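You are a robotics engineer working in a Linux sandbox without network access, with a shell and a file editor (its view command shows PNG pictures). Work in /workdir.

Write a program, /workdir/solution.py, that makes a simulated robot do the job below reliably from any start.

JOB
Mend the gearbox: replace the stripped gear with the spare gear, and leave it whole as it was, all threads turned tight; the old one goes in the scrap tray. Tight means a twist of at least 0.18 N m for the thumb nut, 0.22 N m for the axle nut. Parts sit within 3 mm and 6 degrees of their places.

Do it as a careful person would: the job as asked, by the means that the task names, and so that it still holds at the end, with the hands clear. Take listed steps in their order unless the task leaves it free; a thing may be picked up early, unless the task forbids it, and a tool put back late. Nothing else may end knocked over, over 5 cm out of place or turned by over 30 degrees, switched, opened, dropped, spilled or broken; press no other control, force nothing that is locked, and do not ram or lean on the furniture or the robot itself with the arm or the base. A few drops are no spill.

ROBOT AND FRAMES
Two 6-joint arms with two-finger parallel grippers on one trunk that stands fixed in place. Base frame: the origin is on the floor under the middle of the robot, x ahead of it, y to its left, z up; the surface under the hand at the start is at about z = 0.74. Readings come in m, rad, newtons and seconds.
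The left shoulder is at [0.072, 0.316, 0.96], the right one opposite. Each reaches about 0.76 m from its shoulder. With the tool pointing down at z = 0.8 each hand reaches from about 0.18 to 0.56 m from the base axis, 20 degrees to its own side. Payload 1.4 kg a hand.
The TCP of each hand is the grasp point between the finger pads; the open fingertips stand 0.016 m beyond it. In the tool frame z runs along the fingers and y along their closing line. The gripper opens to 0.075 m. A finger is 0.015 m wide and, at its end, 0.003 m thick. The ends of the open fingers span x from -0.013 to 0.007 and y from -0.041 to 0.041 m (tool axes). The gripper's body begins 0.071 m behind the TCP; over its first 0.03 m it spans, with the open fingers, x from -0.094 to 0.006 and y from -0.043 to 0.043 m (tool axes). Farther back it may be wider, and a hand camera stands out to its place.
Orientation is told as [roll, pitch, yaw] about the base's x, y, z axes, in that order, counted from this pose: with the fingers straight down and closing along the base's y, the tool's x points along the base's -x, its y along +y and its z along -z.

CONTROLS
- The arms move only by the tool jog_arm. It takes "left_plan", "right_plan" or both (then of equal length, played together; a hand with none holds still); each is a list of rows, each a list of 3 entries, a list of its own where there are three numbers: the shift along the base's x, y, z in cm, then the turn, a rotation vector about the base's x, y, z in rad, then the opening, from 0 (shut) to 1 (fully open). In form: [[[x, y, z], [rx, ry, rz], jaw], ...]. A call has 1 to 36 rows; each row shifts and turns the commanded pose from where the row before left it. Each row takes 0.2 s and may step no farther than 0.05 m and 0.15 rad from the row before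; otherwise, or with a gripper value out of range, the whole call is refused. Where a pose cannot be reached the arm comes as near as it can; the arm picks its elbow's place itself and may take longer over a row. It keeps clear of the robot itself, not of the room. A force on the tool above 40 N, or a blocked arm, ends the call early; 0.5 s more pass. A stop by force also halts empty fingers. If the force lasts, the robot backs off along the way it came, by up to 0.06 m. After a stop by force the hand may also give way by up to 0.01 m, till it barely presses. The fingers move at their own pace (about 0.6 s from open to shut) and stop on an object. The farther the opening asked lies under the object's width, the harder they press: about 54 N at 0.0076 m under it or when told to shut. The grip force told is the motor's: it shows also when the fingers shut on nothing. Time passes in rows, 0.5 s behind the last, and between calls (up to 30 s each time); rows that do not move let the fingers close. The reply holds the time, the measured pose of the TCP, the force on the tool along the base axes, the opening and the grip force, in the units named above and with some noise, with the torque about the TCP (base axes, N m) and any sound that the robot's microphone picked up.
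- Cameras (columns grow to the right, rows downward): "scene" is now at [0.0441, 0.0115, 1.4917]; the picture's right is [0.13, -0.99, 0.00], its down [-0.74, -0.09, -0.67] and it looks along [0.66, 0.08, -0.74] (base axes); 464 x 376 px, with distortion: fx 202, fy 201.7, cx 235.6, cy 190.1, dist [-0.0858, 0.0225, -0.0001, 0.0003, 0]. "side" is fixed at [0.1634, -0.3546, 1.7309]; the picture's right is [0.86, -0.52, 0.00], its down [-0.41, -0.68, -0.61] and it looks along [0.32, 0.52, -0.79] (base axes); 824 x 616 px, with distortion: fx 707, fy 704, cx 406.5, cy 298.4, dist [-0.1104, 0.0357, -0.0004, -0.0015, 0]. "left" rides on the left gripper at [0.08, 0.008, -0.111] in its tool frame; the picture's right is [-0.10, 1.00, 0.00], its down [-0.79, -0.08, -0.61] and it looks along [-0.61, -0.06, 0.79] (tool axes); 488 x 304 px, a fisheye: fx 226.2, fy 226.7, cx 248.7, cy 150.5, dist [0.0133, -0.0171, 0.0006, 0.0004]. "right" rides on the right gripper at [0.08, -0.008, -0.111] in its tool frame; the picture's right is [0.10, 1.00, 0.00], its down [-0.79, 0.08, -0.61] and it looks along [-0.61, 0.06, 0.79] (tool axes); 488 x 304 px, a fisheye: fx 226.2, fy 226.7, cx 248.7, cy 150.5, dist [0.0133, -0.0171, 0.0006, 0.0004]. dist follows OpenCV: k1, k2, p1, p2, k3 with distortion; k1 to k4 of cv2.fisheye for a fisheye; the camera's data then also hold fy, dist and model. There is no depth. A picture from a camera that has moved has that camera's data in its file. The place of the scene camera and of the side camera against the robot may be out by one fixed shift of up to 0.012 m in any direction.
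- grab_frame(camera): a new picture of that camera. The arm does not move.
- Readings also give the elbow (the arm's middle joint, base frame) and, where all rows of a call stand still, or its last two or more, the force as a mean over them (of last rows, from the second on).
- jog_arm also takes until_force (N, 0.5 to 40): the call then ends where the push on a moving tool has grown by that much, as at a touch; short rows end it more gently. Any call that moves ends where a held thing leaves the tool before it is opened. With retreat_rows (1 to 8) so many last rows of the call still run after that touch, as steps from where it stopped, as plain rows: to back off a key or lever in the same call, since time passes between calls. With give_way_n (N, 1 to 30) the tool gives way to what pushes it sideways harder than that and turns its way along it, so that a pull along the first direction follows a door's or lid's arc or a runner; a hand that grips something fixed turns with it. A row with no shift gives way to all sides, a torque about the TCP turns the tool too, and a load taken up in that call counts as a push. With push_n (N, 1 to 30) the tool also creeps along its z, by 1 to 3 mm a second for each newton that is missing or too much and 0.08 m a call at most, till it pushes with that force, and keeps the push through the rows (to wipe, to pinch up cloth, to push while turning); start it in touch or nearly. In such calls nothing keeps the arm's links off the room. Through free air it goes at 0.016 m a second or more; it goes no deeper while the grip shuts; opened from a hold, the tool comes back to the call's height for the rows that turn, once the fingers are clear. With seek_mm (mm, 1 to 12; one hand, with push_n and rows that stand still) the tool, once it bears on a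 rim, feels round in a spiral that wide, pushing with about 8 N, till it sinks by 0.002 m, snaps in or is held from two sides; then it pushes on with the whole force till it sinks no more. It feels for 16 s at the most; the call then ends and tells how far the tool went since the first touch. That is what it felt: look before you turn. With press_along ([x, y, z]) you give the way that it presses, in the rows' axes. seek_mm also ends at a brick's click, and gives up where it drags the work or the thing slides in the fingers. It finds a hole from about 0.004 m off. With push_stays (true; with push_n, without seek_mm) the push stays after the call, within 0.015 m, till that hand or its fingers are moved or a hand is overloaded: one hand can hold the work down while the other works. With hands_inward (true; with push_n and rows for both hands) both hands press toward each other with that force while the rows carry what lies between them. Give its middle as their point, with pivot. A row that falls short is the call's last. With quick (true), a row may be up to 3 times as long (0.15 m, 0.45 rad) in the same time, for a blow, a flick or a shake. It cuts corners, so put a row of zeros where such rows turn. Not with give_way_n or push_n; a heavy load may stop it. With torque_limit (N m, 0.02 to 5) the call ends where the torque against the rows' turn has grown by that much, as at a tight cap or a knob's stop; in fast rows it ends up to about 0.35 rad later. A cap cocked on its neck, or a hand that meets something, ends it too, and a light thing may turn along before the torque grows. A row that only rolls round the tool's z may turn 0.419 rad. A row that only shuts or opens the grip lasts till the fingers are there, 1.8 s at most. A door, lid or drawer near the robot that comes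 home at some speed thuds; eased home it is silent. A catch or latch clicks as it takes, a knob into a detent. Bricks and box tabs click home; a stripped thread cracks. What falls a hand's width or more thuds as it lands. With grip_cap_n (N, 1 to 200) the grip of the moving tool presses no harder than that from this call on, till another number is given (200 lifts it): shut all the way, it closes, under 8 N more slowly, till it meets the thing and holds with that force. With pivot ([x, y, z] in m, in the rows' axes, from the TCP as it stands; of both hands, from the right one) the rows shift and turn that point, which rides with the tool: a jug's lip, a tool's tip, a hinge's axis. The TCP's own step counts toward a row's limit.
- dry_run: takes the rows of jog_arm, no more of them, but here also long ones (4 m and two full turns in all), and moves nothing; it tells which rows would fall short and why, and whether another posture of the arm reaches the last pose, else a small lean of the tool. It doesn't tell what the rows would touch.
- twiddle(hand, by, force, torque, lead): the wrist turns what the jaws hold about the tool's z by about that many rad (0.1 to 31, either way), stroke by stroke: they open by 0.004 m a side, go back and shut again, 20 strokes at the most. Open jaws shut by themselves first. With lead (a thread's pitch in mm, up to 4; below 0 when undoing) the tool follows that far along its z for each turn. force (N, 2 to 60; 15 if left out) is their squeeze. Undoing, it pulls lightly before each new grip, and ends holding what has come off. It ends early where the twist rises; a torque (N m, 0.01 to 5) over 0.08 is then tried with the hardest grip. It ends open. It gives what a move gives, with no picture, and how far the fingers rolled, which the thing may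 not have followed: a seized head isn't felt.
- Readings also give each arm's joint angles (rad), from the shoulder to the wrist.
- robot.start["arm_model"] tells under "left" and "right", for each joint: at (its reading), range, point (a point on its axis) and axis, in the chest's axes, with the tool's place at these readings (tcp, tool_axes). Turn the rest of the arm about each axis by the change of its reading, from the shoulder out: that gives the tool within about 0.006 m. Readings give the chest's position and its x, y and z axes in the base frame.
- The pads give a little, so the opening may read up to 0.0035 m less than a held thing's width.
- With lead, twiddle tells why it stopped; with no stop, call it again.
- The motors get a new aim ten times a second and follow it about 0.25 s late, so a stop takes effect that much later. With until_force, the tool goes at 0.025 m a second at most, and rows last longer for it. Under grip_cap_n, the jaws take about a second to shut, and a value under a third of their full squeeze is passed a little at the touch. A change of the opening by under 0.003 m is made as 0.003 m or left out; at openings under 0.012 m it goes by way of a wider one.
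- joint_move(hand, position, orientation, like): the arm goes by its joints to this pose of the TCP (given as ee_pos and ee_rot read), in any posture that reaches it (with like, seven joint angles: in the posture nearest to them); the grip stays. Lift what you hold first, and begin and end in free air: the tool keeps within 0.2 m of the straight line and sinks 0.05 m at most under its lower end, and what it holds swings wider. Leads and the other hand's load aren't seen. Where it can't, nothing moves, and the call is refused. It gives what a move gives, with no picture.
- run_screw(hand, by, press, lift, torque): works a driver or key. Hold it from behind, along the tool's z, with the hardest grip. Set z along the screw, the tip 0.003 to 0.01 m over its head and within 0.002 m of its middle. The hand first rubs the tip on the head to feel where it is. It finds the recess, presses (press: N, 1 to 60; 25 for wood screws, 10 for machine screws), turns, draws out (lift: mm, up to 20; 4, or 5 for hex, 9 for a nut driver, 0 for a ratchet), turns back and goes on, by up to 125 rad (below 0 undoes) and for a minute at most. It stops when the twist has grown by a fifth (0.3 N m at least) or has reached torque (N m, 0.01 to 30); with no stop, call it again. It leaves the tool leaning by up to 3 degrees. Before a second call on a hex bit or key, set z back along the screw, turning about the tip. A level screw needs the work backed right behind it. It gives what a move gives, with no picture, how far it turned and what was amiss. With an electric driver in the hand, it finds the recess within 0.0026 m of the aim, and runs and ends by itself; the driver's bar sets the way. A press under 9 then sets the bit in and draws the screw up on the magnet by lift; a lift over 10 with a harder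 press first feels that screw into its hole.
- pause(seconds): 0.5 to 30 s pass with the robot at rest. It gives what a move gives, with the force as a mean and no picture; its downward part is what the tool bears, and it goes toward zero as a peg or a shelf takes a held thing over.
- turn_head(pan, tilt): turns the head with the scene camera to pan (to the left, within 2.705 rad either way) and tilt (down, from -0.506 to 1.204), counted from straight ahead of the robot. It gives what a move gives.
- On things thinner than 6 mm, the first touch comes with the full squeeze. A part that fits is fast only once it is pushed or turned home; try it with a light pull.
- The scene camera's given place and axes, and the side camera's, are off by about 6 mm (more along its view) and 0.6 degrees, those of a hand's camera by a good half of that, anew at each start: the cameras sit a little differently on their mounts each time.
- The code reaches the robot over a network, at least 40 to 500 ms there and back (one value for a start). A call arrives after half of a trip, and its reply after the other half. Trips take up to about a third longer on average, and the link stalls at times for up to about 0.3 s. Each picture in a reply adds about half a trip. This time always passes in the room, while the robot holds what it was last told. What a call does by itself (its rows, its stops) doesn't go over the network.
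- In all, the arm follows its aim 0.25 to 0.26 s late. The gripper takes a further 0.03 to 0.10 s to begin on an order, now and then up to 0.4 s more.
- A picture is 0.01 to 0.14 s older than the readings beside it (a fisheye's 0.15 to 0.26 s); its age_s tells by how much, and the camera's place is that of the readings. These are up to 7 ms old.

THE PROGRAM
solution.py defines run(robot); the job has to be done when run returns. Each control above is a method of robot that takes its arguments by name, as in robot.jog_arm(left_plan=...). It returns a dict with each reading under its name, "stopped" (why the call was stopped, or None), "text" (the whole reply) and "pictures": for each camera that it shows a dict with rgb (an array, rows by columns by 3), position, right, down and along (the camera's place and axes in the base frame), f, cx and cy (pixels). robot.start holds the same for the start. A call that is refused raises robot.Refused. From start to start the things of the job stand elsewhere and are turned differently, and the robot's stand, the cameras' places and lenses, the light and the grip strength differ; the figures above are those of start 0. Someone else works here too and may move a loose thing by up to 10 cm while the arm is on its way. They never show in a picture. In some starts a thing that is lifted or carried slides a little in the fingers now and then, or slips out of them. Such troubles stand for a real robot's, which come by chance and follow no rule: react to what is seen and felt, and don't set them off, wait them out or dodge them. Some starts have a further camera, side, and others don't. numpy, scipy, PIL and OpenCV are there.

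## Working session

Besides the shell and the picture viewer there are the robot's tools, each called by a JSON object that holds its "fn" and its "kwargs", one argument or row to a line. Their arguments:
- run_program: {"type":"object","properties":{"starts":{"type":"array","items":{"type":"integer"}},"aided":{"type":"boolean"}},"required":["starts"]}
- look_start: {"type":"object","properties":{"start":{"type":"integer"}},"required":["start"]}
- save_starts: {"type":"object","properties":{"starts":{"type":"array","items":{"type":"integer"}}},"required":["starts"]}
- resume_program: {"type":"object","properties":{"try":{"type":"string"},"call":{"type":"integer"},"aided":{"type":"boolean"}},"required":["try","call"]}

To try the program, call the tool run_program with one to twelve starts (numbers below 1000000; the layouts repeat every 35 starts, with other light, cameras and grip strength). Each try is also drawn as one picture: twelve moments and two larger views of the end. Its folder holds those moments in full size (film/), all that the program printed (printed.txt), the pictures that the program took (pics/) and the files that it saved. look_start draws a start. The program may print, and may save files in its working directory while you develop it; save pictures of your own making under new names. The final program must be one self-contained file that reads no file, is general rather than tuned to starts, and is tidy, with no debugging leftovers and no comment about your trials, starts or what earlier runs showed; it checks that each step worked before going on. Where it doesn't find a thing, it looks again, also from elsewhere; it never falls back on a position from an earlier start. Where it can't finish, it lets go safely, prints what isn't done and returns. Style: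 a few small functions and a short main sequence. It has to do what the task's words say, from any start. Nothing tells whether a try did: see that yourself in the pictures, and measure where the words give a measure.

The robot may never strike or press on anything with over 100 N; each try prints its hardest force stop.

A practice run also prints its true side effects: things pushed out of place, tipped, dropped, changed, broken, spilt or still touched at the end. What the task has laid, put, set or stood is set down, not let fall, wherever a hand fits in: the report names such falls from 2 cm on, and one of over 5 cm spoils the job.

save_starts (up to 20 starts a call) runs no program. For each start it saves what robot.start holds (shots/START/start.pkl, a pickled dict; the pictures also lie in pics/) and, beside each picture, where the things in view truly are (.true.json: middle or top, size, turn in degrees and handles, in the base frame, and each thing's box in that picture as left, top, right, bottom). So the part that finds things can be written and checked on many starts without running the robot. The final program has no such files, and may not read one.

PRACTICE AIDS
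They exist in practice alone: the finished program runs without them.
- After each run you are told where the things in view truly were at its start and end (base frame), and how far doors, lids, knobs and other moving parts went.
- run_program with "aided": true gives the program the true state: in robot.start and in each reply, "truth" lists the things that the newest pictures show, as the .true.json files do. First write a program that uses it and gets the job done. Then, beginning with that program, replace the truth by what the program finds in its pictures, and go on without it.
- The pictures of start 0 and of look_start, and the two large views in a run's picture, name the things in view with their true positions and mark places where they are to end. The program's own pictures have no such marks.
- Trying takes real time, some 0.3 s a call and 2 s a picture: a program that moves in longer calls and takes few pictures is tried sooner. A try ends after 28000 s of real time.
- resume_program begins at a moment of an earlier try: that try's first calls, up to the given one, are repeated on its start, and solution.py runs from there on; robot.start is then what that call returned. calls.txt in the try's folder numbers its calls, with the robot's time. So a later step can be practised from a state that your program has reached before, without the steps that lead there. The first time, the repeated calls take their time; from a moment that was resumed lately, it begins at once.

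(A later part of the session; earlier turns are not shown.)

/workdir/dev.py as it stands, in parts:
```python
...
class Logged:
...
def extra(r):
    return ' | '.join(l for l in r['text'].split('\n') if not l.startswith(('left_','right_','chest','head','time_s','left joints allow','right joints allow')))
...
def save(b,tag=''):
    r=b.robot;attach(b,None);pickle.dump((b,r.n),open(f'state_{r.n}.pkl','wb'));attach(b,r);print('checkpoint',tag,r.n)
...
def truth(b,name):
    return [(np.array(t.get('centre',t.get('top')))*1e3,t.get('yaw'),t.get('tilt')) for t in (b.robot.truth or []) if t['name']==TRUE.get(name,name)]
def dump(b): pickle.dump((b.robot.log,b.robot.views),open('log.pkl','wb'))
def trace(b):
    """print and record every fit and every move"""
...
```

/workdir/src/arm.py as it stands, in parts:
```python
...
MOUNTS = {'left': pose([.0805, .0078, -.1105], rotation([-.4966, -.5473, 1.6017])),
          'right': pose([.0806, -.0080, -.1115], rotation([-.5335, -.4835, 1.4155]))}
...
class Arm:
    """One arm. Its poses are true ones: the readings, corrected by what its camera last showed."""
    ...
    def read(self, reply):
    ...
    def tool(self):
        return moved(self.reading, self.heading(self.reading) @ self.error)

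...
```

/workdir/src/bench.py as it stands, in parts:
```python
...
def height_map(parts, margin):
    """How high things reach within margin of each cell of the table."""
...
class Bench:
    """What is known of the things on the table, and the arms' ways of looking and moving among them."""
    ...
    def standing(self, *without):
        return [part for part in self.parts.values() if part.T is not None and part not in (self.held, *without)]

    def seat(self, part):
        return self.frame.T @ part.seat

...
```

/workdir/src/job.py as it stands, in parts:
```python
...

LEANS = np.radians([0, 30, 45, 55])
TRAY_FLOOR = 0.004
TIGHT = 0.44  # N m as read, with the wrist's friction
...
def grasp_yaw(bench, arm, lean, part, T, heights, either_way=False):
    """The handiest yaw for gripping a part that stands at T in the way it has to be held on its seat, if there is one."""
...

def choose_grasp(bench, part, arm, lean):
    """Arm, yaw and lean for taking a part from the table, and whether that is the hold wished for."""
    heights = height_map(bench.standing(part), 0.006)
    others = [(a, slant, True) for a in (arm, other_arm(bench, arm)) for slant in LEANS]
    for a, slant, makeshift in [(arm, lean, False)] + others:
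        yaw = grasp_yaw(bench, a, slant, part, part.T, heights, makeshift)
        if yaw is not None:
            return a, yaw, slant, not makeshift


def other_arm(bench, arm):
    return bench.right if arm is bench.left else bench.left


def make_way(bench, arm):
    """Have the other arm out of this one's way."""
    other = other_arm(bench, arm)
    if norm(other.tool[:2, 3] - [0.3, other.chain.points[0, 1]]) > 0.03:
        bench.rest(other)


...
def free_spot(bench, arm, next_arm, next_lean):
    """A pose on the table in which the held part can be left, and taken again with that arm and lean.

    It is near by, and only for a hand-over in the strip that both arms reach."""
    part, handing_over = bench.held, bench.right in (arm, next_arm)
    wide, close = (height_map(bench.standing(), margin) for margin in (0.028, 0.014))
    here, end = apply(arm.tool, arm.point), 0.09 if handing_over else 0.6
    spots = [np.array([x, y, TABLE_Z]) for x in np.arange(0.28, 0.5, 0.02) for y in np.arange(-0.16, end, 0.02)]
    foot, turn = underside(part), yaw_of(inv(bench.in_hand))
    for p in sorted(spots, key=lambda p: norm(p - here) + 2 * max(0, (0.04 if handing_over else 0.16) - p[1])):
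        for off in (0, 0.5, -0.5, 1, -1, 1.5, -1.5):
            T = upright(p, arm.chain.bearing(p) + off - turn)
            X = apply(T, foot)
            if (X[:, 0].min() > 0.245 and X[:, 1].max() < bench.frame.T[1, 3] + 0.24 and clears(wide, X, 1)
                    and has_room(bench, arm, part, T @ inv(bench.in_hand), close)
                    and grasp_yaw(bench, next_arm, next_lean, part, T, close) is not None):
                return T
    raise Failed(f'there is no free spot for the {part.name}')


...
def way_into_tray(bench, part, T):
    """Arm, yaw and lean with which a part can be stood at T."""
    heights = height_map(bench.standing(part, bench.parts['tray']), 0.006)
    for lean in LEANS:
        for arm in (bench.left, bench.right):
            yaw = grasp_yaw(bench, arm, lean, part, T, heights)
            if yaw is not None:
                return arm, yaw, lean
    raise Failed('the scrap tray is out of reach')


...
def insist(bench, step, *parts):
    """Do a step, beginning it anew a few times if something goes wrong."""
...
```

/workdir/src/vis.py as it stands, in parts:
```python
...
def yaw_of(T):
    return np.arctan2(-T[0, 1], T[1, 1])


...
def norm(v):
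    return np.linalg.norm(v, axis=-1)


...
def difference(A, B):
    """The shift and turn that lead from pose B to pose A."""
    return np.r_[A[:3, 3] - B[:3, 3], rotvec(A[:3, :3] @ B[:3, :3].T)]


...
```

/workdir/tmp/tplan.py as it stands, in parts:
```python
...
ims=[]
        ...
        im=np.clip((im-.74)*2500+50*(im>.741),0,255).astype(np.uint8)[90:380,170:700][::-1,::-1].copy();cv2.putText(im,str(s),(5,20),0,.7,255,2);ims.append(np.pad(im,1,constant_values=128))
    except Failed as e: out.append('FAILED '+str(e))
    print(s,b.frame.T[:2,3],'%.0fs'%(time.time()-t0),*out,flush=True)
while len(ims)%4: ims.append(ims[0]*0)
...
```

View /workdir/tmp/a.png

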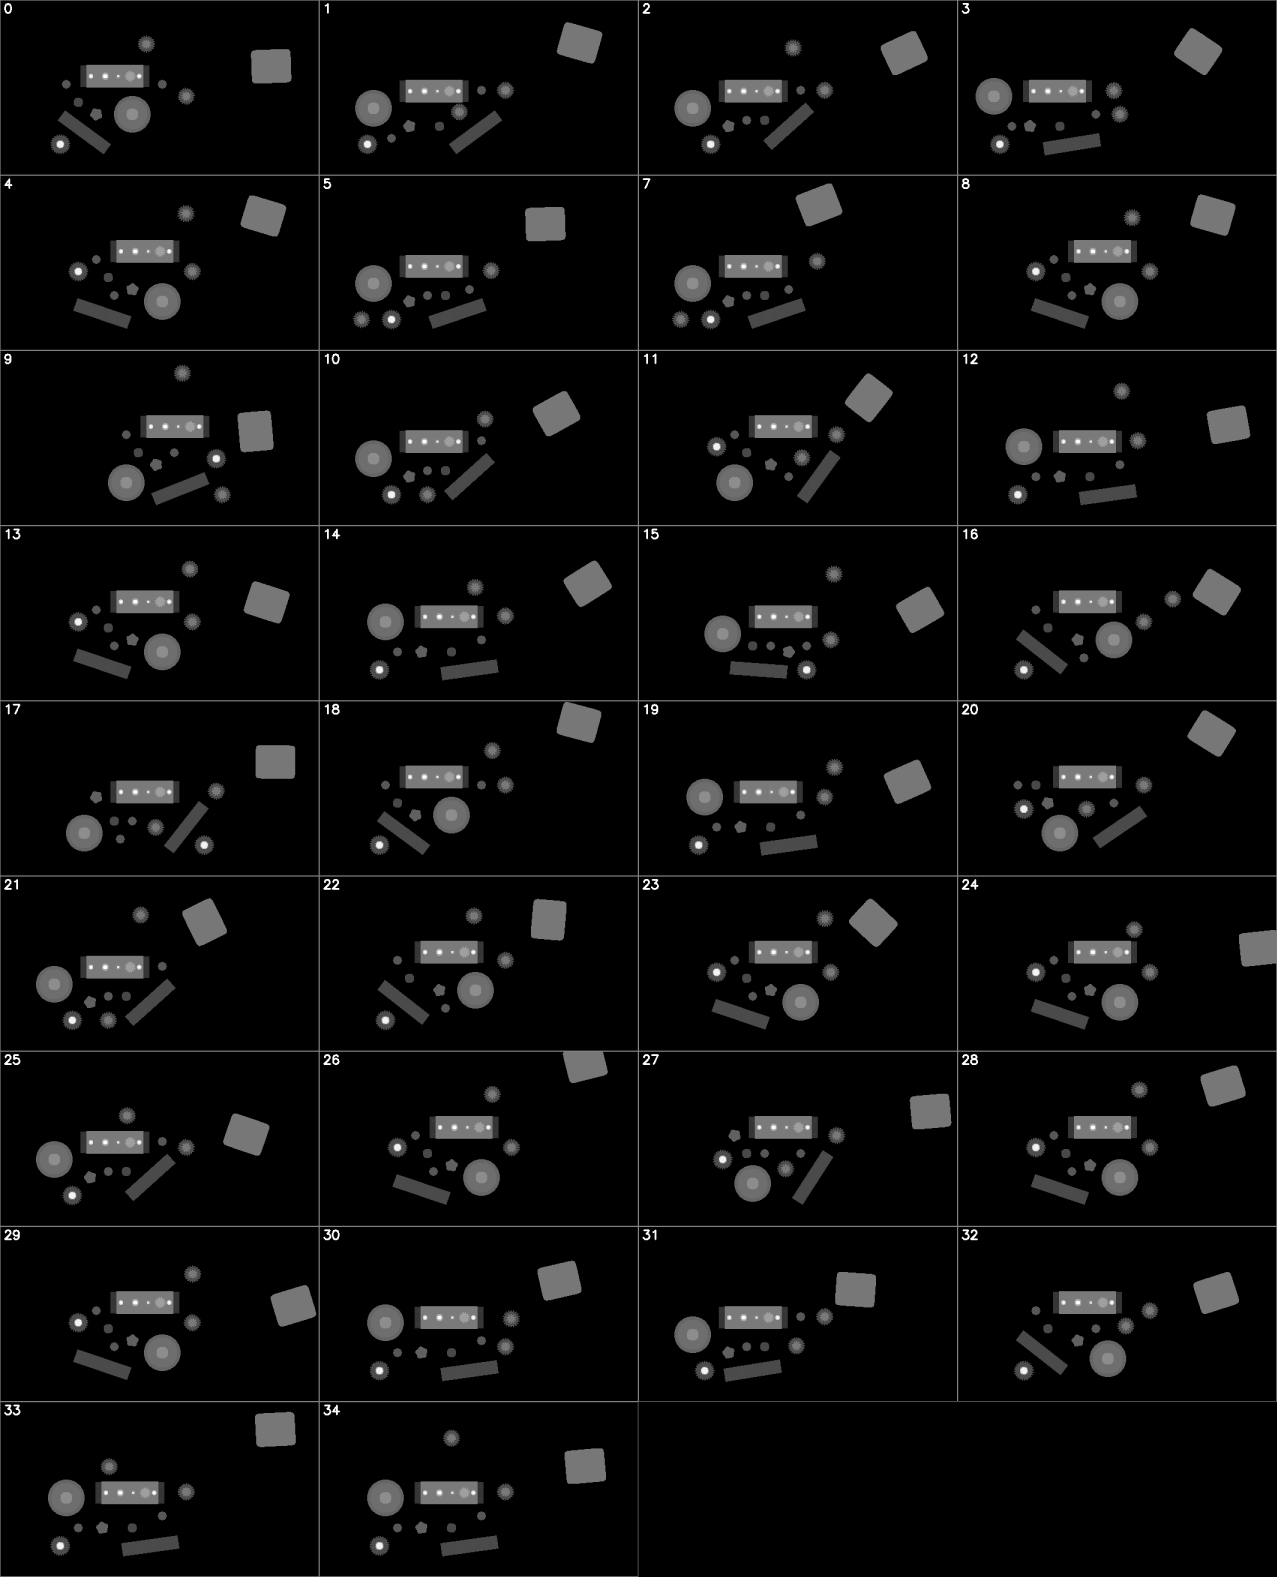

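```bash
cd /workdir && python3 - <<'EOF'
p='src/job.py';s=open(p).read()
s=s.replace('''    for p in sorted(spots, key=lambda p: norm(p - here) + 2 * max(0, (0.04 if handing_over else 0.16) - p[1])):
''','''    for p in sorted(spots, key=lambda p: norm(p - here) + 2 * max(0, (0.04 if handing_over else 0.16) - p[1])):
''')
open(p,'w').write(s)
s=open('tmp/tplan.py').read()
s=s.replace("    except Failed as e: out.append('FAILED '+str(e))","    except Failed as e:\n        out.append('FAILED '+str(e));im=height_map(b.standing(),0);im=np.clip((im-.74)*2500+50*(im>.741),0,255).astype(np.uint8)[90:380,170:700][::-1,::-1].copy();ims.append(np.pad(im,1,constant_values=128));print({k:p.T[:2,3].round(2) for k,p in P.items()})")
open('tmp/tplan.py','w').write(s)
EOF
python3 tmp/tplan.py 6 17 9
```

```text
{'frame': array([0.46, 0.25]), 'pinion': array([0.46, 0.17]), 'stripped gear': array([0.46, 0.21]), 'spare gear': array([0.33, 0.2 ]), 'output gear': array([ 0.34, -0.1 ]), 'bridge': array([0.3 , 0.06]), 'near thumb nut': array([0.36, 0.12]), 'far thumb nut': array([0.3, 0.3]), 'wheel': array([0.32, 0.42]), 'spacer': array([0.36, 0.32]), 'axle nut': array([0.44, 0.38]), 'tray': array([ 0.47, -0.04])}
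6 [0.457 0.25 ] 1s tray right 86 lean 0 FAILED there is no free spot for the stripped gear
17 [0.457 0.25 ] 1s tray right 89 lean 0 [ 0.46 -0.02]
9 [0.507 0.15 ] 1s tray right 5 lean 0 [ 0.28 -0.04] spare gear relay left -36 lean 45 [0.48 0.36]
```

View /workdir/tmp/a.png

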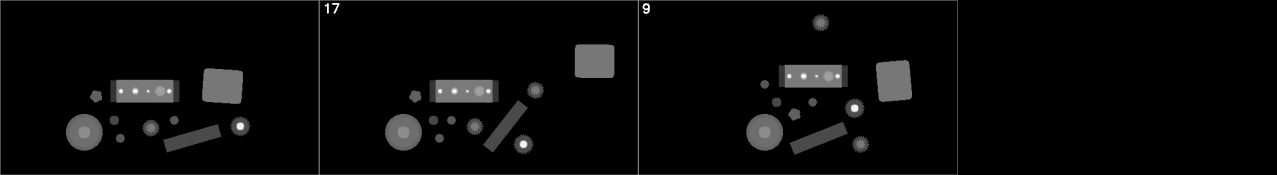

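```bash
cd /workdir && python3 - <<'EOF'
p='src/job.py';s=open(p).read()
s=s.replace('''    for lean in LEANS:
        for arm in (bench.left, bench.right):
            yaw = grasp_yaw(bench, arm, lean, part, T, heights)
            if yaw is not None:
                return arm, yaw, lean
''','''    for arm, lean in holds(bench):
        yaw = grasp_yaw(bench, arm, lean, part, T, heights)
        if yaw is not None:
            return arm, yaw, lean
''')
s=s.replace('''def choose_grasp(''','''def holds(bench):
    """Arms and leans of the fingers, the handiest first."""
    arms = bench.left, bench.right
    return [(arm, np.radians(lean)) for leans in ((0, 30, 42), (52,)) for arm in arms for lean in leans]


def choose_grasp(''')
s=s.replace('''    others = [(a, slant, True) for a in (arm, other_arm(bench, arm)) for slant in LEANS]
    for a, slant, makeshift in [(arm, lean, False)] + others:''','''    for a, slant, makeshift in [(arm, lean, False)] + [(*hold, True) for hold in holds(bench)]:''')
s=s.replace("LEANS = np.radians([0, 30, 45, 55])\n","")
s=s.replace('''def other_arm(bench, arm):
    return bench.right if arm is bench.left else bench.left


''','').replace("other = other_arm(bench, arm)","other = bench.right if arm is bench.left else bench.left")
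open(p,'w').write(s)
EOF
python3 tmp/tplan.py
cat > solution.py <<'EOF'
import sys;sys.path.insert(0,'/workdir')
from dev import *
import job
from job import *
def run(robot):
    b=Bench(Logged(robot));trace(b);steps(b,job)
    try:
        for arm in (b.right,b.left): print(arm.side,arm.tool[:3,3]*1e3)
        insist(b,job.survey)
        for k,p in b.parts.items(): print(k,p.T[:3,3]*1e3,round(np.degrees(yaw_of(p.T)),1),truth(b,k))
        for n in('axle nut',): insist(b,job.put_aside,b.parts[n])
    finally:
        dump(b)
EOF
cat >> dev.py <<'EOF'
def steps(b,job):
    """print and checkpoint around the job's steps"""
    import arm as A
    if getattr(job,'wrapped_steps',0): return
    job.wrapped_steps=1
    def wrap(name,keep=False):
        f=getattr(job,name)
        def g(*a,**k):
            print('>>',name,*[x.name for x in a if hasattr(x,'name')],flush=True)
            r=f(*a,**k)
            if keep:
                save(b,name+' '+' '.join(x.name for x in a if hasattr(x,'name')));print('   real time',time.strftime('%H:%M:%S'),*[(x.name,x.T is not None and x.T[:3,3]*1e3,truth(b,x.name)) for x in a if hasattr(x,'name')])
            elif name in('sight','height_on_pin','tighten','stroke_span'): print('<<',name,r,a[-2].torque if name=='tighten' and 0 else '')
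            return r
        setattr(job,name,g)
    for n in('survey','put_aside','scrap','put_on'): wrap(n,True)
    for n in('find_gearbox','square_up','fetch','park','lower_onto','sight','height_on_pin','tighten','free_hands','stroke_span','set_down','lift_off'): wrap(n)
    s0,c0,h0=job.stroke,A.Arm.calibrate,job.check_hold
    def stroke(arm,part,*a,**k):
        z=arm.tool[2,3];r=s0(arm,part,*a,**k)
        print(b.robot.n,' stroke yaw %.0f rise %.1f h %.1f'%(np.degrees(A.yaw_of(arm.tool)),(arm.tool[2,3]-z)*1e3,(part.T-b.seat(part))[2,3]*1e3),'nut',(A.inv(arm.tool)@part.T)[:3,3]*1e3,'F',arm.force,'Mz %.2f w %.1f'%(arm.torque[2],arm.width*1e3),extra(b.robot.last)[:70],[(float(t[0][2]),t[1]) for t in truth(b,part.name) if A.norm(t[0][:2]/1e3-part.T[:2,3])<.02]);return r
    def calibrate(arm):
        r=c0(arm);print(b.robot.n,' calibrate',arm.side,round(r,2),A.difference(arm.mount,A.MOUNTS[arm.side])*1e3);return r
    def check_hold(bench,arm):
        h0(bench,arm);p=b.held;T=arm.tool@b.in_hand
        print('   hold',p.name,'%d/%.2f'%(p.shown,p.found),b.in_hand[:3,3]*1e3,b.in_hand[:2,2]*1e3,'at',T[:3,3]*1e3,round(np.degrees(A.yaw_of(T))),truth(b,p.name))
    job.stroke,A.Arm.calibrate,job.check_hold=stroke,calibrate,check_hold
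EOF
```

```text
0 [0.507 0.35 ] 2s tray right -88 lean 0 [0.44 0.08] spare gear relay left 36 lean 42 [0.4  0.14]
1 [0.457 0.35 ] 1s tray right 2 lean 30 [0.46 0.08]
2 [0.457 0.35 ] 1s tray right 7 lean 42 [0.46 0.08] spare gear relay left 0 lean 30 [0.48 0.08]
3 [0.457 0.4  ] 1s tray right 20 lean 42 [0.46 0.08]
4 [0.507 0.25 ] 1s tray right 1 lean 30 [0.44 0.06] spare gear relay left 0 lean 30 [0.44 0.06]
5 [0.457 0.35 ] 1s tray left -16 lean 42 [0.28 0.56]
{'frame': array([0.46, 0.25]), 'pinion': array([0.46, 0.17]), 'stripped gear': array([0.46, 0.21]), 'spare gear': array([0.33, 0.2 ]), 'output gear': array([ 0.34, -0.1 ]), 'bridge': array([0.3 , 0.06]), 'near thumb nut': array([0.36, 0.12]), 'far thumb nut': array([0.3, 0.3]), 'wheel': array([0.32, 0.42]), 'spacer': array([0.36, 0.32]), 'axle nut': array([0.44, 0.38]), 'tray': array([ 0.47, -0.04])}
6 [0.457 0.25 ] 1s tray left -22 lean 30 FAILED there is no free spot for the stripped gear
7 [0.457 0.35 ] 1s tray left -33 lean 42 [0.28 0.56]
8 [0.507 0.25 ] 1s tray right 2 lean 30 [0.44 0.06] spare gear relay left 36 lean 42 [0.44 0.06]
9 [0.507 0.15 ] 1s tray left -31 lean 42 [ 0.28 -0.04] spare gear relay left -36 lean 42 [0.48 0.36]
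10 [0.457 0.35 ] 1s tray left -25 lean 42 [0.28 0.34] spare gear relay left 0 lean 30 [0.48 0.08]
11 [0.507 0.25 ] 1s tray left -38 lean 42 [0.3  0.26]
12 [0.457 0.3  ] 1s tray right 28 lean 42 [0.46 0.08] spare gear relay left 0 lean 30 [0.48 0.1 ]
13 [0.507 0.25 ] 1s tray left -36 lean 42 [0.44 0.06] spare gear relay left 0 lean 30 [0.44 0.06]
14 [0.457 0.3  ] 1s tray right 86 lean 30 [0.46 0.08] spare gear relay left 36 lean 42 [0.48 0.08]
15 [0.457 0.25 ] 1s tray right 84 lean 0 [0.38 0.06] spare gear relay left 0 lean 30 [0.48 0.04]
16 [0.507 0.3  ] 1s tray left -50 lean 42 [0.48 0.1 ] spare gear relay left -36 lean 30 [0.48 0.08]
17 [0.457 0.25 ] 1s tray right 89 lean 0 [ 0.46 -0.02]
18 [0.507 0.35 ] 1s tray right 3 lean 42 [0.48 0.08] spare gear relay left 0 lean 30 [0.4  0.14]
19 [0.457 0.3  ] 1s tray left -66 lean 42 [0.46 0.1 ] spare gear relay left 0 lean 30 [0.48 0.1 ]
20 [0.507 0.3  ] 1s tray right 22 lean 42 [0.48 0.08]
21 [0.457 0.35 ] 1s tray left -10 lean 42 [0.28 0.34] spare gear relay left 0 lean 30 [0.28 0.34]
22 [0.507 0.3  ] 1s tray left -41 lean 42 [0.48 0.1 ] spare gear relay left 36 lean 42 [0.48 0.08]
23 [0.507 0.25 ] 1s tray left -25 lean 42 [0.44 0.06] spare gear relay left 0 lean 30 [0.44 0.06]
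24 [0.507 0.25 ] 1s tray right 60 lean 0 [0.44 0.06] spare gear relay left 0 lean 30 [0.44 0.06]
25 [0.457 0.35 ] 1s tray left -37 lean 30 [0.28 0.34] spare gear relay left 0 lean 30 [0.28 0.34]
26 [0.507 0.25 ] 1s tray right -4 lean 52 [0.44 0.06] spare gear relay left 36 lean 42 [0.44 0.06]
27 [0.507 0.25 ] 1s tray right -85 lean 30 [0.48 0.04]
28 [0.507 0.25 ] 1s tray right -1 lean 30 [0.44 0.06] spare gear relay left 0 lean 30 [0.44 0.06]
29 [0.507 0.25 ] 1s tray right -1 lean 0 [0.44 0.06] spare gear relay left 0 lean 30 [0.44 0.06]
30 [0.457 0.3  ] 1s tray left -41 lean 42 [0.36 0.08]
31 [0.457 0.35 ] 1s tray left -22 lean 42 [0.28 0.16]
32 [0.507 0.3  ] 1s tray left -36 lean 42 [0.36 0.08]
33 [0.457 0.3  ] 1s tray right 21 lean 42 [0.46 0.08] spare gear relay left 0 lean 30 [0.48 0.1 ]
34 [0.457 0.3  ] 1s tray right -85 lean 30 [0.46 0.08] spare gear relay left 0 lean 30 [0.48 0.1 ]
```

{"fn": "run_program", "kwargs": {
  "starts": [36,44,39],
  "aided": true
}}

```text
start 36: the program ran to its end; ended at 281 s after 100 calls; force stops 0; side effects: none; picture: runs/025_start36/film.png
truly, at the start (base frame, m): spare gear middle [0.388, 0.234, 0.754], turned -78.0 degrees; output gear middle [0.457, 0.35, 0.827], turned -90.0 degrees; drive wheel middle [0.457, 0.35, 0.854], turned -90.0 degrees; bearing bridge middle [0.457, 0.317, 0.809], turned -90.0 degrees; spacer middle [0.457, 0.35, 0.877], turned -90.0 degrees; thumb nut middle [0.457, 0.398, 0.821], turned -90.0 degrees; thumb nut middle [0.457, 0.237, 0.821], turned -90.0 degrees; axle nut middle [0.457, 0.35, 0.891], turned -90.0 degrees; stripped gear middle [0.457, 0.307, 0.786], turned -90.0 degrees; scrap tray top [0.618, -0.167, 0.744], turned -106.0 degrees; scrap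 tray middle [0.618, -0.167, 0.754], turned -106.0 degrees
truly, at the end (base frame, m): spare gear middle [0.388, 0.234, 0.754], turned -78.0 degrees; output gear middle [0.457, 0.35, 0.827], turned -90.0 degrees; drive wheel middle [0.457, 0.35, 0.854], turned -90.0 degrees; bearing bridge middle [0.457, 0.317, 0.809], turned -90.0 degrees; spacer middle [0.457, 0.35, 0.877], turned -90.0 degrees; thumb nut middle [0.457, 0.398, 0.821], turned -90.0 degrees; thumb nut middle [0.457, 0.237, 0.821], turned -90.0 degrees; axle nut middle [0.337, 0.4, 0.749], turned -20.0 degrees; stripped gear middle [0.457, 0.307, 0.786], turned -90.0 degrees; scrap tray top [0.618, -0.167, 0.744], turned -106.0 degrees; scrap tray middle [0.618, -0.167, 0.754], turned -106.0 degrees
 nudge [-2.3 -0.3]  tcp [  0.5  -1.1 161.6] yaw -110
43  stroke yaw 114 rise 2.5 h 0.8 nut [-3.9 -1.5 21.3] F [ 0.1 -0.8 -7.5] Mz -0.09 w 37.2  [(893.0, -4.0)]
47 t109  fit l err [-0.5 -3.2  1.3  1.5 -3.3 -4.5] box 0.62   
49  stroke yaw 114 rise 2.4 h 1.6 nut [-3.8 -2.  22.6] F [-2.1 -1.2 -8.4] Mz -0.06 w 37.4  [(893.0, -141.0)]
53 t129  fit l err [-0.6 -3.2  1.5  2.  -2.3 -4.8] box 0.63   
55  stroke yaw 115 rise 2.5 h 2.3 nut [-5.3 -2.1 22.3] F [-1.6  0.  -7.3] Mz -0.08 w 37.4  [(894.0, 83.0)]
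59 t150  fit l err [-0.5 -3.4  1.4  1.4 -3.  -4.5] box 0.61   
61  stroke yaw 114 rise 2.2 h 3.1 nut [-4.1 -2.3 21.4] F [-1.9 -0.7 -8.1] Mz -0.07 w 36.7  [(895.0, -54.0)]
65 t171  fit l err [-0.6 -3.4  1.3  1.9 -2.3 -4. ] box 0.61   
66 t173  nudge [-0.3 -2.2]  tcp [ -0.2   0.4 163.4] yaw -109
68  stroke yaw 114 rise 3.0 h 3.9 nut [-5.4 -1.6 20.4] F [-0.3  0.6 -7.3] Mz -0.04 w 36.3  [(896.0, 169.0)]
72 t193  fit l err [-0.6 -3.4  1.4  1.6 -1.9 -4.6] box 0.59   
74  stroke yaw 114 rise 2.2 h 4.7 nut [-3.5 -2.3 21.4] F [-2.6  0.2 -7.8] Mz -0.10 w 37.2  [(897.0, 31.0)]
78 t214  fit l err [-0.4 -3.3  1.3  0.8 -4.  -3.4] box 0.62   
80  stroke yaw 114 rise 2.1 h 5.5 nut [-3.9 -2.2 21.7] F [-1.5 -0.8 -8.5] Mz -0.07 w 37.6  [(897.0, -104.0)]
84 t235  fit l err [-0.7 -3.3  1.3  1.1 -4.1 -4.2] box 0.63   
86  stroke yaw 114 rise 2.3 h 6.3 nut [-5.3 -2.4 20.6] F [-1.9 -0.9 -7. ] Mz -0.05 w 37.4  [(898.0, 120.0)]
90 t255  fit l err [-0.7 -3.3  1.3  0.5 -3.2 -4.1] box 0.61   
92  stroke yaw 115 rise 9.5 h 7.0 nut [-2.7 -4.  29. ] F [ 1.1  1.  -1.7] Mz -0.01 w 36.3  [(907.0, -13.0)]
>> lift_off
93 t267  move l  off [   -1.6    -4.9    15.9     0.7    -9.5 -2370.6] miss [ 0.3  0.2 -0.5] F [0.4 0.6 0.1] w 36.3 
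>> park
94 t271  move l  at [338.2 398.5 762. ] miss [-1.6 -1.4  0. ] F [-0.9 -1.7  0.4] w 36.3 
96 t272  fit l err [-0.2 -1.7  1.4 -0.8 10.1 -7.1] box 0.65 axle nut 90/0.72 hand [ 0.6 -0.1 20.1] [3.1 6. ] at [338.7 400.3 761.8]  [(array([339., 401., 771.]), -23.0, 1)]
   hold axle nut 90/0.73 [ 0.4 -0.2 20.3] [7.  9.5] at [338.7 400.5 761.6] -167 [(array([339., 401., 771.]), -23.0, 1)]
>> set_down
97 t275  move l  at [337.2 398.4 740. ] miss [-2.5 -1.5  4. ] F [-1.9  1.6 11.2] w 36.3 
99 t278  grip 58 w 58.3  at [337.1 398.5 740.3] 
100 t281  move l  tcp [-119.8   49.2   50.1] yaw 109 miss [ 0.1 -0.4  1.5] F [ 0.9  0.3 -1.8] w 58.3 
checkpoint put_aside axle nut 100
   real time 02:07:23 ('axle nut', array([337.2, 398.4, 740. ]), [(array([337., 400., 749.]), -20.0, 0)])

start 44: the program ran to its end; ended at 628 s after 254 calls; force stops 0; side effects: none; picture: runs/025_start44/film.png
truly, at the start (base frame, m): spare gear middle [0.685, 0.093, 0.754], turned 82.0 degrees; output gear middle [0.507, 0.15, 0.827], turned -90.0 degrees; drive wheel middle [0.507, 0.15, 0.854], turned -90.0 degrees; bearing bridge middle [0.507, 0.117, 0.809], turned -90.0 degrees; spacer middle [0.507, 0.15, 0.877], turned -90.0 degrees; thumb nut middle [0.507, 0.198, 0.821], turned -90.0 degrees; thumb nut middle [0.507, 0.037, 0.821], turned -90.0 degrees; axle nut middle [0.507, 0.15, 0.891], turned -90.0 degrees; stripped gear middle [0.507, 0.107, 0.786], turned -90.0 degrees; scrap tray top [0.491, -0.151, 0.744], turned -175.0 degrees; scrap tray middle [0.491, -0.151, 0.754], turned -175.0 degrees
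truly, at the end (base frame, m): spare gear middle [0.685, 0.093, 0.754], turned 82.0 degrees; output gear middle [0.507, 0.15, 0.827], turned -90.0 degrees; drive wheel middle [0.507, 0.15, 0.854], turned -90.0 degrees; bearing bridge middle [0.507, 0.117, 0.809], turned -90.0 degrees; spacer middle [0.507, 0.15, 0.877], turned -90.0 degrees; thumb nut middle [0.507, 0.198, 0.821], turned -90.0 degrees; thumb nut middle [0.507, 0.037, 0.821], turned -90.0 degrees; axle nut middle [0.378, 0.182, 0.749], turned 2.0 degrees; stripped gear middle [0.507, 0.107, 0.786], turned -90.0 degrees; scrap tray top [0.491, -0.151, 0.744], turned -175.0 degrees; scrap tray middle [0.491, -0.151, 0.754], turned -175.0 degrees
 t526  nudge [ 2.  -0.5]  tcp [  0.5   1.  168.5] yaw 45
214  stroke yaw 95 rise 4.4 h 7.6 nut [ 1.5 -0.8 23.3] F [ 0.1  0.3 -2.2] Mz -0.01 w 36.3  [(902.0, -33.0)]
217 t535  fit l err [ -0.   -0.4  -0.8  15.1  15.3 -32.7] box 0.7   
218  stroke yaw 95 rise 4.8 h 7.7 nut [ 0.9  0.7 23.3] F [-5.5  2.  -2.9] Mz -0.04 w 36.4  [(903.0, 41.0)]
221 t545  fit l err [  0.4  -0.4  -0.8  16.4  15.7 -31.7] box 0.71   
222  stroke yaw 95 rise 2.7 h 7.7 nut [ 0.4  0.  21.1] F [-4.9  2.  -1.9] Mz -0.01 w 37.5  [(901.0, 88.0)]
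225 t555  fit l err [ -0.2  -0.5  -0.6  15.9  18.3 -32.6] box 0.7   
226  stroke yaw 95 rise 1.0 h 7.7 nut [ 1.1 -0.1 21. ] F [-3.6  1.9 -0.6] Mz -0.04 w 37.6  [(899.0, 136.0)]
229 t565  fit l err [  0.2  -0.5  -0.8  16.7  15.1 -32.7] box 0.72   
230  stroke yaw 95 rise 3.4 h 7.7 nut [ 0.8 -0.7 22.5] F [-4.6  1.8 -1.7] Mz -0.04 w 36.3  [(902.0, -174.0)]
233 t575  fit l err [  0.4  -0.5  -0.7  16.2  15.3 -31.7] box 0.71   
234  stroke yaw 95 rise 2.1 h 7.7 nut [-0.4  0.6 20.7] F [-3.4  1.4  0.1] Mz -0.05 w 37.1  [(900.0, -132.0)]
237 t585  fit l err [  0.5  -0.5  -0.7  16.6  14.9 -32.1] box 0.71   
238  stroke yaw 95 rise 0.7 h 7.7 nut [-0.1  0.5 19.8] F [-1.8  0.9  0.4] Mz -0.07 w 37.7  [(899.0, -82.0)]
241 t596  fit l err [  0.2  -0.6  -0.7  15.7  16.4 -33.2] box 0.71   
242  stroke yaw 95 rise 1.6 h 7.7 nut [ 0.6  0.  20.9] F [-4.2  1.4 -1.2] Mz 0.00 w 36.2  [(900.0, -32.0)]
245 t605  fit l err [  0.4  -0.5  -0.6  16.5  14.8 -33. ] box 0.72   
246  stroke yaw 95 rise 5.6 h 7.7 nut [ 0.2 -1.3 24.3] F [-0.7  0.6 -1.8] Mz -0.03 w 37.7  [(902.0, 18.0)]
>> lift_off
247 t612  move l  off [ -2.    0.6  13.7   9.8   3.8 862.6] miss [-0.7  1.1 -2.7] F [-2.9  0.9 -1.2] w 37.7 
>> park
248 t617  move l  at [378.9 180.  760.9] miss [-1.   0.  -1.1] F [ 0.6 -0.5  1. ] w 37.7 
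250 t618  fit l err [ -1.1  -2.7   0.5  19.7  22.1 -34.6] box 0.61 axle nut 92/0.72 hand [ 0.   0.3 19.4] [ 12.  -15.5] at [376.2 178.9 761.6]  [(array([378., 181., 771.]), -11.0, 1)]
   hold axle nut 91/0.72 [-0.2  0.1 19.7] [17.8 -6.9] at [376.5 179.  761.4] -11 [(array([378., 181., 771.]), -11.0, 1)]
>> set_down
251 t622  move l  at [376.8 180.4 740.2] miss [-2.7  0.6  4.2] F [ 0.6  0.2 10.6] w 37.7 
253 t625  grip 58 w 57.7  at [376.6 179.8 741.1] 
254 t628  move l  tcp [-128.8   32.4   49.1] yaw 78 miss [ 0.4 -0.6  0.3] F [ 0.6 -0.5 -1.6] w 57.7 
checkpoint put_aside axle nut 254
   real time 02:11:55 ('axle nut', array([376.8, 180.4, 740. ]), [(array([378., 182., 749.]), 2.0, 0)])

start 39: the program ran to its end; ended at 465 s after 192 calls; force stops 0; side effects: none; picture: runs/025_start39/film.png
truly, at the start (base frame, m): spare gear middle [0.633, 0.081, 0.754], turned -140.0 degrees; output gear middle [0.507, 0.25, 0.827], turned -90.0 degrees; drive wheel middle [0.507, 0.25, 0.854], turned -90.0 degrees; bearing bridge middle [0.507, 0.217, 0.809], turned -90.0 degrees; spacer middle [0.507, 0.25, 0.877], turned -90.0 degrees; thumb nut middle [0.507, 0.298, 0.821], turned -90.0 degrees; thumb nut middle [0.507, 0.137, 0.821], turned -90.0 degrees; axle nut middle [0.507, 0.25, 0.891], turned -90.0 degrees; stripped gear middle [0.507, 0.207, 0.786], turned -90.0 degrees; scrap tray top [0.625, -0.177, 0.744], turned -107.0 degrees; scrap tray middle [0.625, -0.177, 0.754], turned -107.0 degrees
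truly, at the end (base frame, m): spare gear middle [0.633, 0.081, 0.754], turned -140.0 degrees; output gear middle [0.507, 0.25, 0.827], turned -90.0 degrees; drive wheel middle [0.507, 0.25, 0.854], turned -90.0 degrees; bearing bridge middle [0.507, 0.217, 0.809], turned -90.0 degrees; spacer middle [0.507, 0.25, 0.877], turned -90.0 degrees; thumb nut middle [0.507, 0.298, 0.821], turned -90.0 degrees; thumb nut middle [0.507, 0.137, 0.821], turned -90.0 degrees; axle nut middle [0.375, 0.279, 0.749], turned -64.0 degrees; stripped gear middle [0.507, 0.207, 0.786], turned -90.0 degrees; scrap tray top [0.625, -0.177, 0.744], turned -107.0 degrees; scrap tray middle [0.625, -0.177, 0.754], turned -107.0 degrees
1.9  -7.7 -46.7  50. ] box 0.66   
153  stroke yaw 115 rise -0.8 h 6.0 nut [-1.4 -0.  18.4] F [ 0.  -0.2 -4.3] Mz -0.08 w 37.2  [(897.0, -112.0)]
156 t378  fit l err [  1.9   4.8   1.8  -7.5 -48.5  49.9] box 0.67   
157  stroke yaw 115 rise -1.0 h 6.3 nut [-0.2 -0.6 18.1] F [ 0.1  0.2 -7.1] Mz -0.09 w 36.6  [(897.0, -52.0)]
160 t388  fit l err [  2.    4.6   1.8  -6.9 -45.7  48.9] box 0.66   
161  stroke yaw 114 rise -1.2 h 6.5 nut [-0.9 -0.6 18.2] F [-0.5  0.5 -7. ] Mz -0.04 w 37.8  [(898.0, 8.0)]
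164 t398  fit l err [  2.2   4.7   2.2  -8.1 -49.3  50.5] box 0.66   
165 t401  nudge [ 2.5 -0.8]  tcp [ -0.7   1.2 168.5] yaw 56
166  stroke yaw 115 rise -1.1 h 6.7 nut [-1.6 -0.2 18.8] F [ 0.4  0.2 -7.6] Mz -0.07 w 36.9  [(898.0, 66.0)]
169 t410  fit l err [  1.7   4.6   1.8  -8.6 -45.4  51.1] box 0.67   
170  stroke yaw 115 rise -1.0 h 6.9 nut [-1.6 -0.8 17.7] F [-1.4  0.4 -7.3] Mz -0.07 w 36.9  [(898.0, 126.0)]
173 t420  fit l err [  2.    4.7   2.   -6.7 -46.6  50. ] box 0.66   
174 t422  nudge [-2.6 -0.1]  tcp [  1.2   1.1 168.2] yaw 55
175  stroke yaw 115 rise -1.1 h 7.1 nut [-0.4 -0.6 18.1] F [-1.2  0.4 -6.9] Mz -0.07 w 37.8  [(898.0, -175.0)]
178 t432  fit l err [  1.9   4.8   1.8  -7.3 -47.1  51.3] box 0.67   
179  stroke yaw 115 rise -1.2 h 7.3 nut [-2.4 -0.8 16.6] F [ 0.1  0.3 -6.2] Mz -0.08 w 36.3  [(899.0, -118.0)]
182 t442  fit l err [  2.1   4.2   2.1  -8.6 -48.7  50.9] box 0.66   
183 t444  nudge [1.  2.1]  tcp [  1.8   0.1 169.7] yaw 56
184  stroke yaw 115 rise 7.1 h 7.5 nut [-0.8  0.1 27.3] F [ 1.  -0.1 -1.8] Mz -0.05 w 37.5  [(907.0, -58.0)]
>> lift_off
185 t450  move l  off [   1.1   -1.8   14.4   -1.3    7.2 1030.7] miss [ 0.1  0.3 -2. ] F [-0.4 -1.2 -0.9] w 37.5 
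>> park
186 t455  move l  at [380.9 281.2 763.9] miss [0.8 1.2 1.9] F [ 2.6  0.4 -1. ] w 37.5 
188 t456  fit l err [  1.7   3.3   5.8 -19.8 -27.5  37.8] box 0.56 axle nut 92/0.22 hand [ 1.2  0.5 18.7] [-10.5 -18.8] at [379.4 280.3 769. ]  [(array([380., 280., 774.]), -91.0, 1)]
   hold axle nut 92/0.69 [-0.8  0.2 20.6] [-7.6 -8.9] at [379.9 282.2 767.1] -19 [(array([380., 280., 774.]), -91.0, 1)]
>> set_down
189 t460  move l  at [374.4 279.6 740.2] miss [-5.  -0.2  4.2] F [-0.4  3.  15.2] w 37.5 
191 t462  grip 58 w 58.3  at [374.3 279.8 740.6] 
192 t465  move l  tcp [-130.2   27.7   50.8] yaw 109 miss [1.8 0.6 1.6] F [ 1.2  0.1 -1.2] w 58.3 
checkpoint put_aside axle nut 192
   real time 02:09:47 ('axle nut', array([374.4, 279.6, 740. ]), [(array([375., 279., 749.]), -64.0, 0)])
```

```bash
cd /workdir; ls runs | tail -3; for r in runs/025*; do echo $r; grep -E "real time" $r/printed.txt | cut -c1-100; done
```

```text
025_start36
025_start39
025_start44
runs/025_start36
   real time 02:04:05
   real time 02:07:23 ('axle nut', array([337.2, 398.4, 740. ]), [(array([337., 400., 749.]), -20.0,
runs/025_start39
   real time 02:04:08
   real time 02:09:47 ('axle nut', array([374.4, 279.6, 740. ]), [(array([375., 279., 749.]), -64.0,
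runs/025_start44
   real time 02:04:11
   real time 02:11:55 ('axle nut', array([376.8, 180.4, 740. ]), [(array([378., 182., 749.]), 2.0, 0
```

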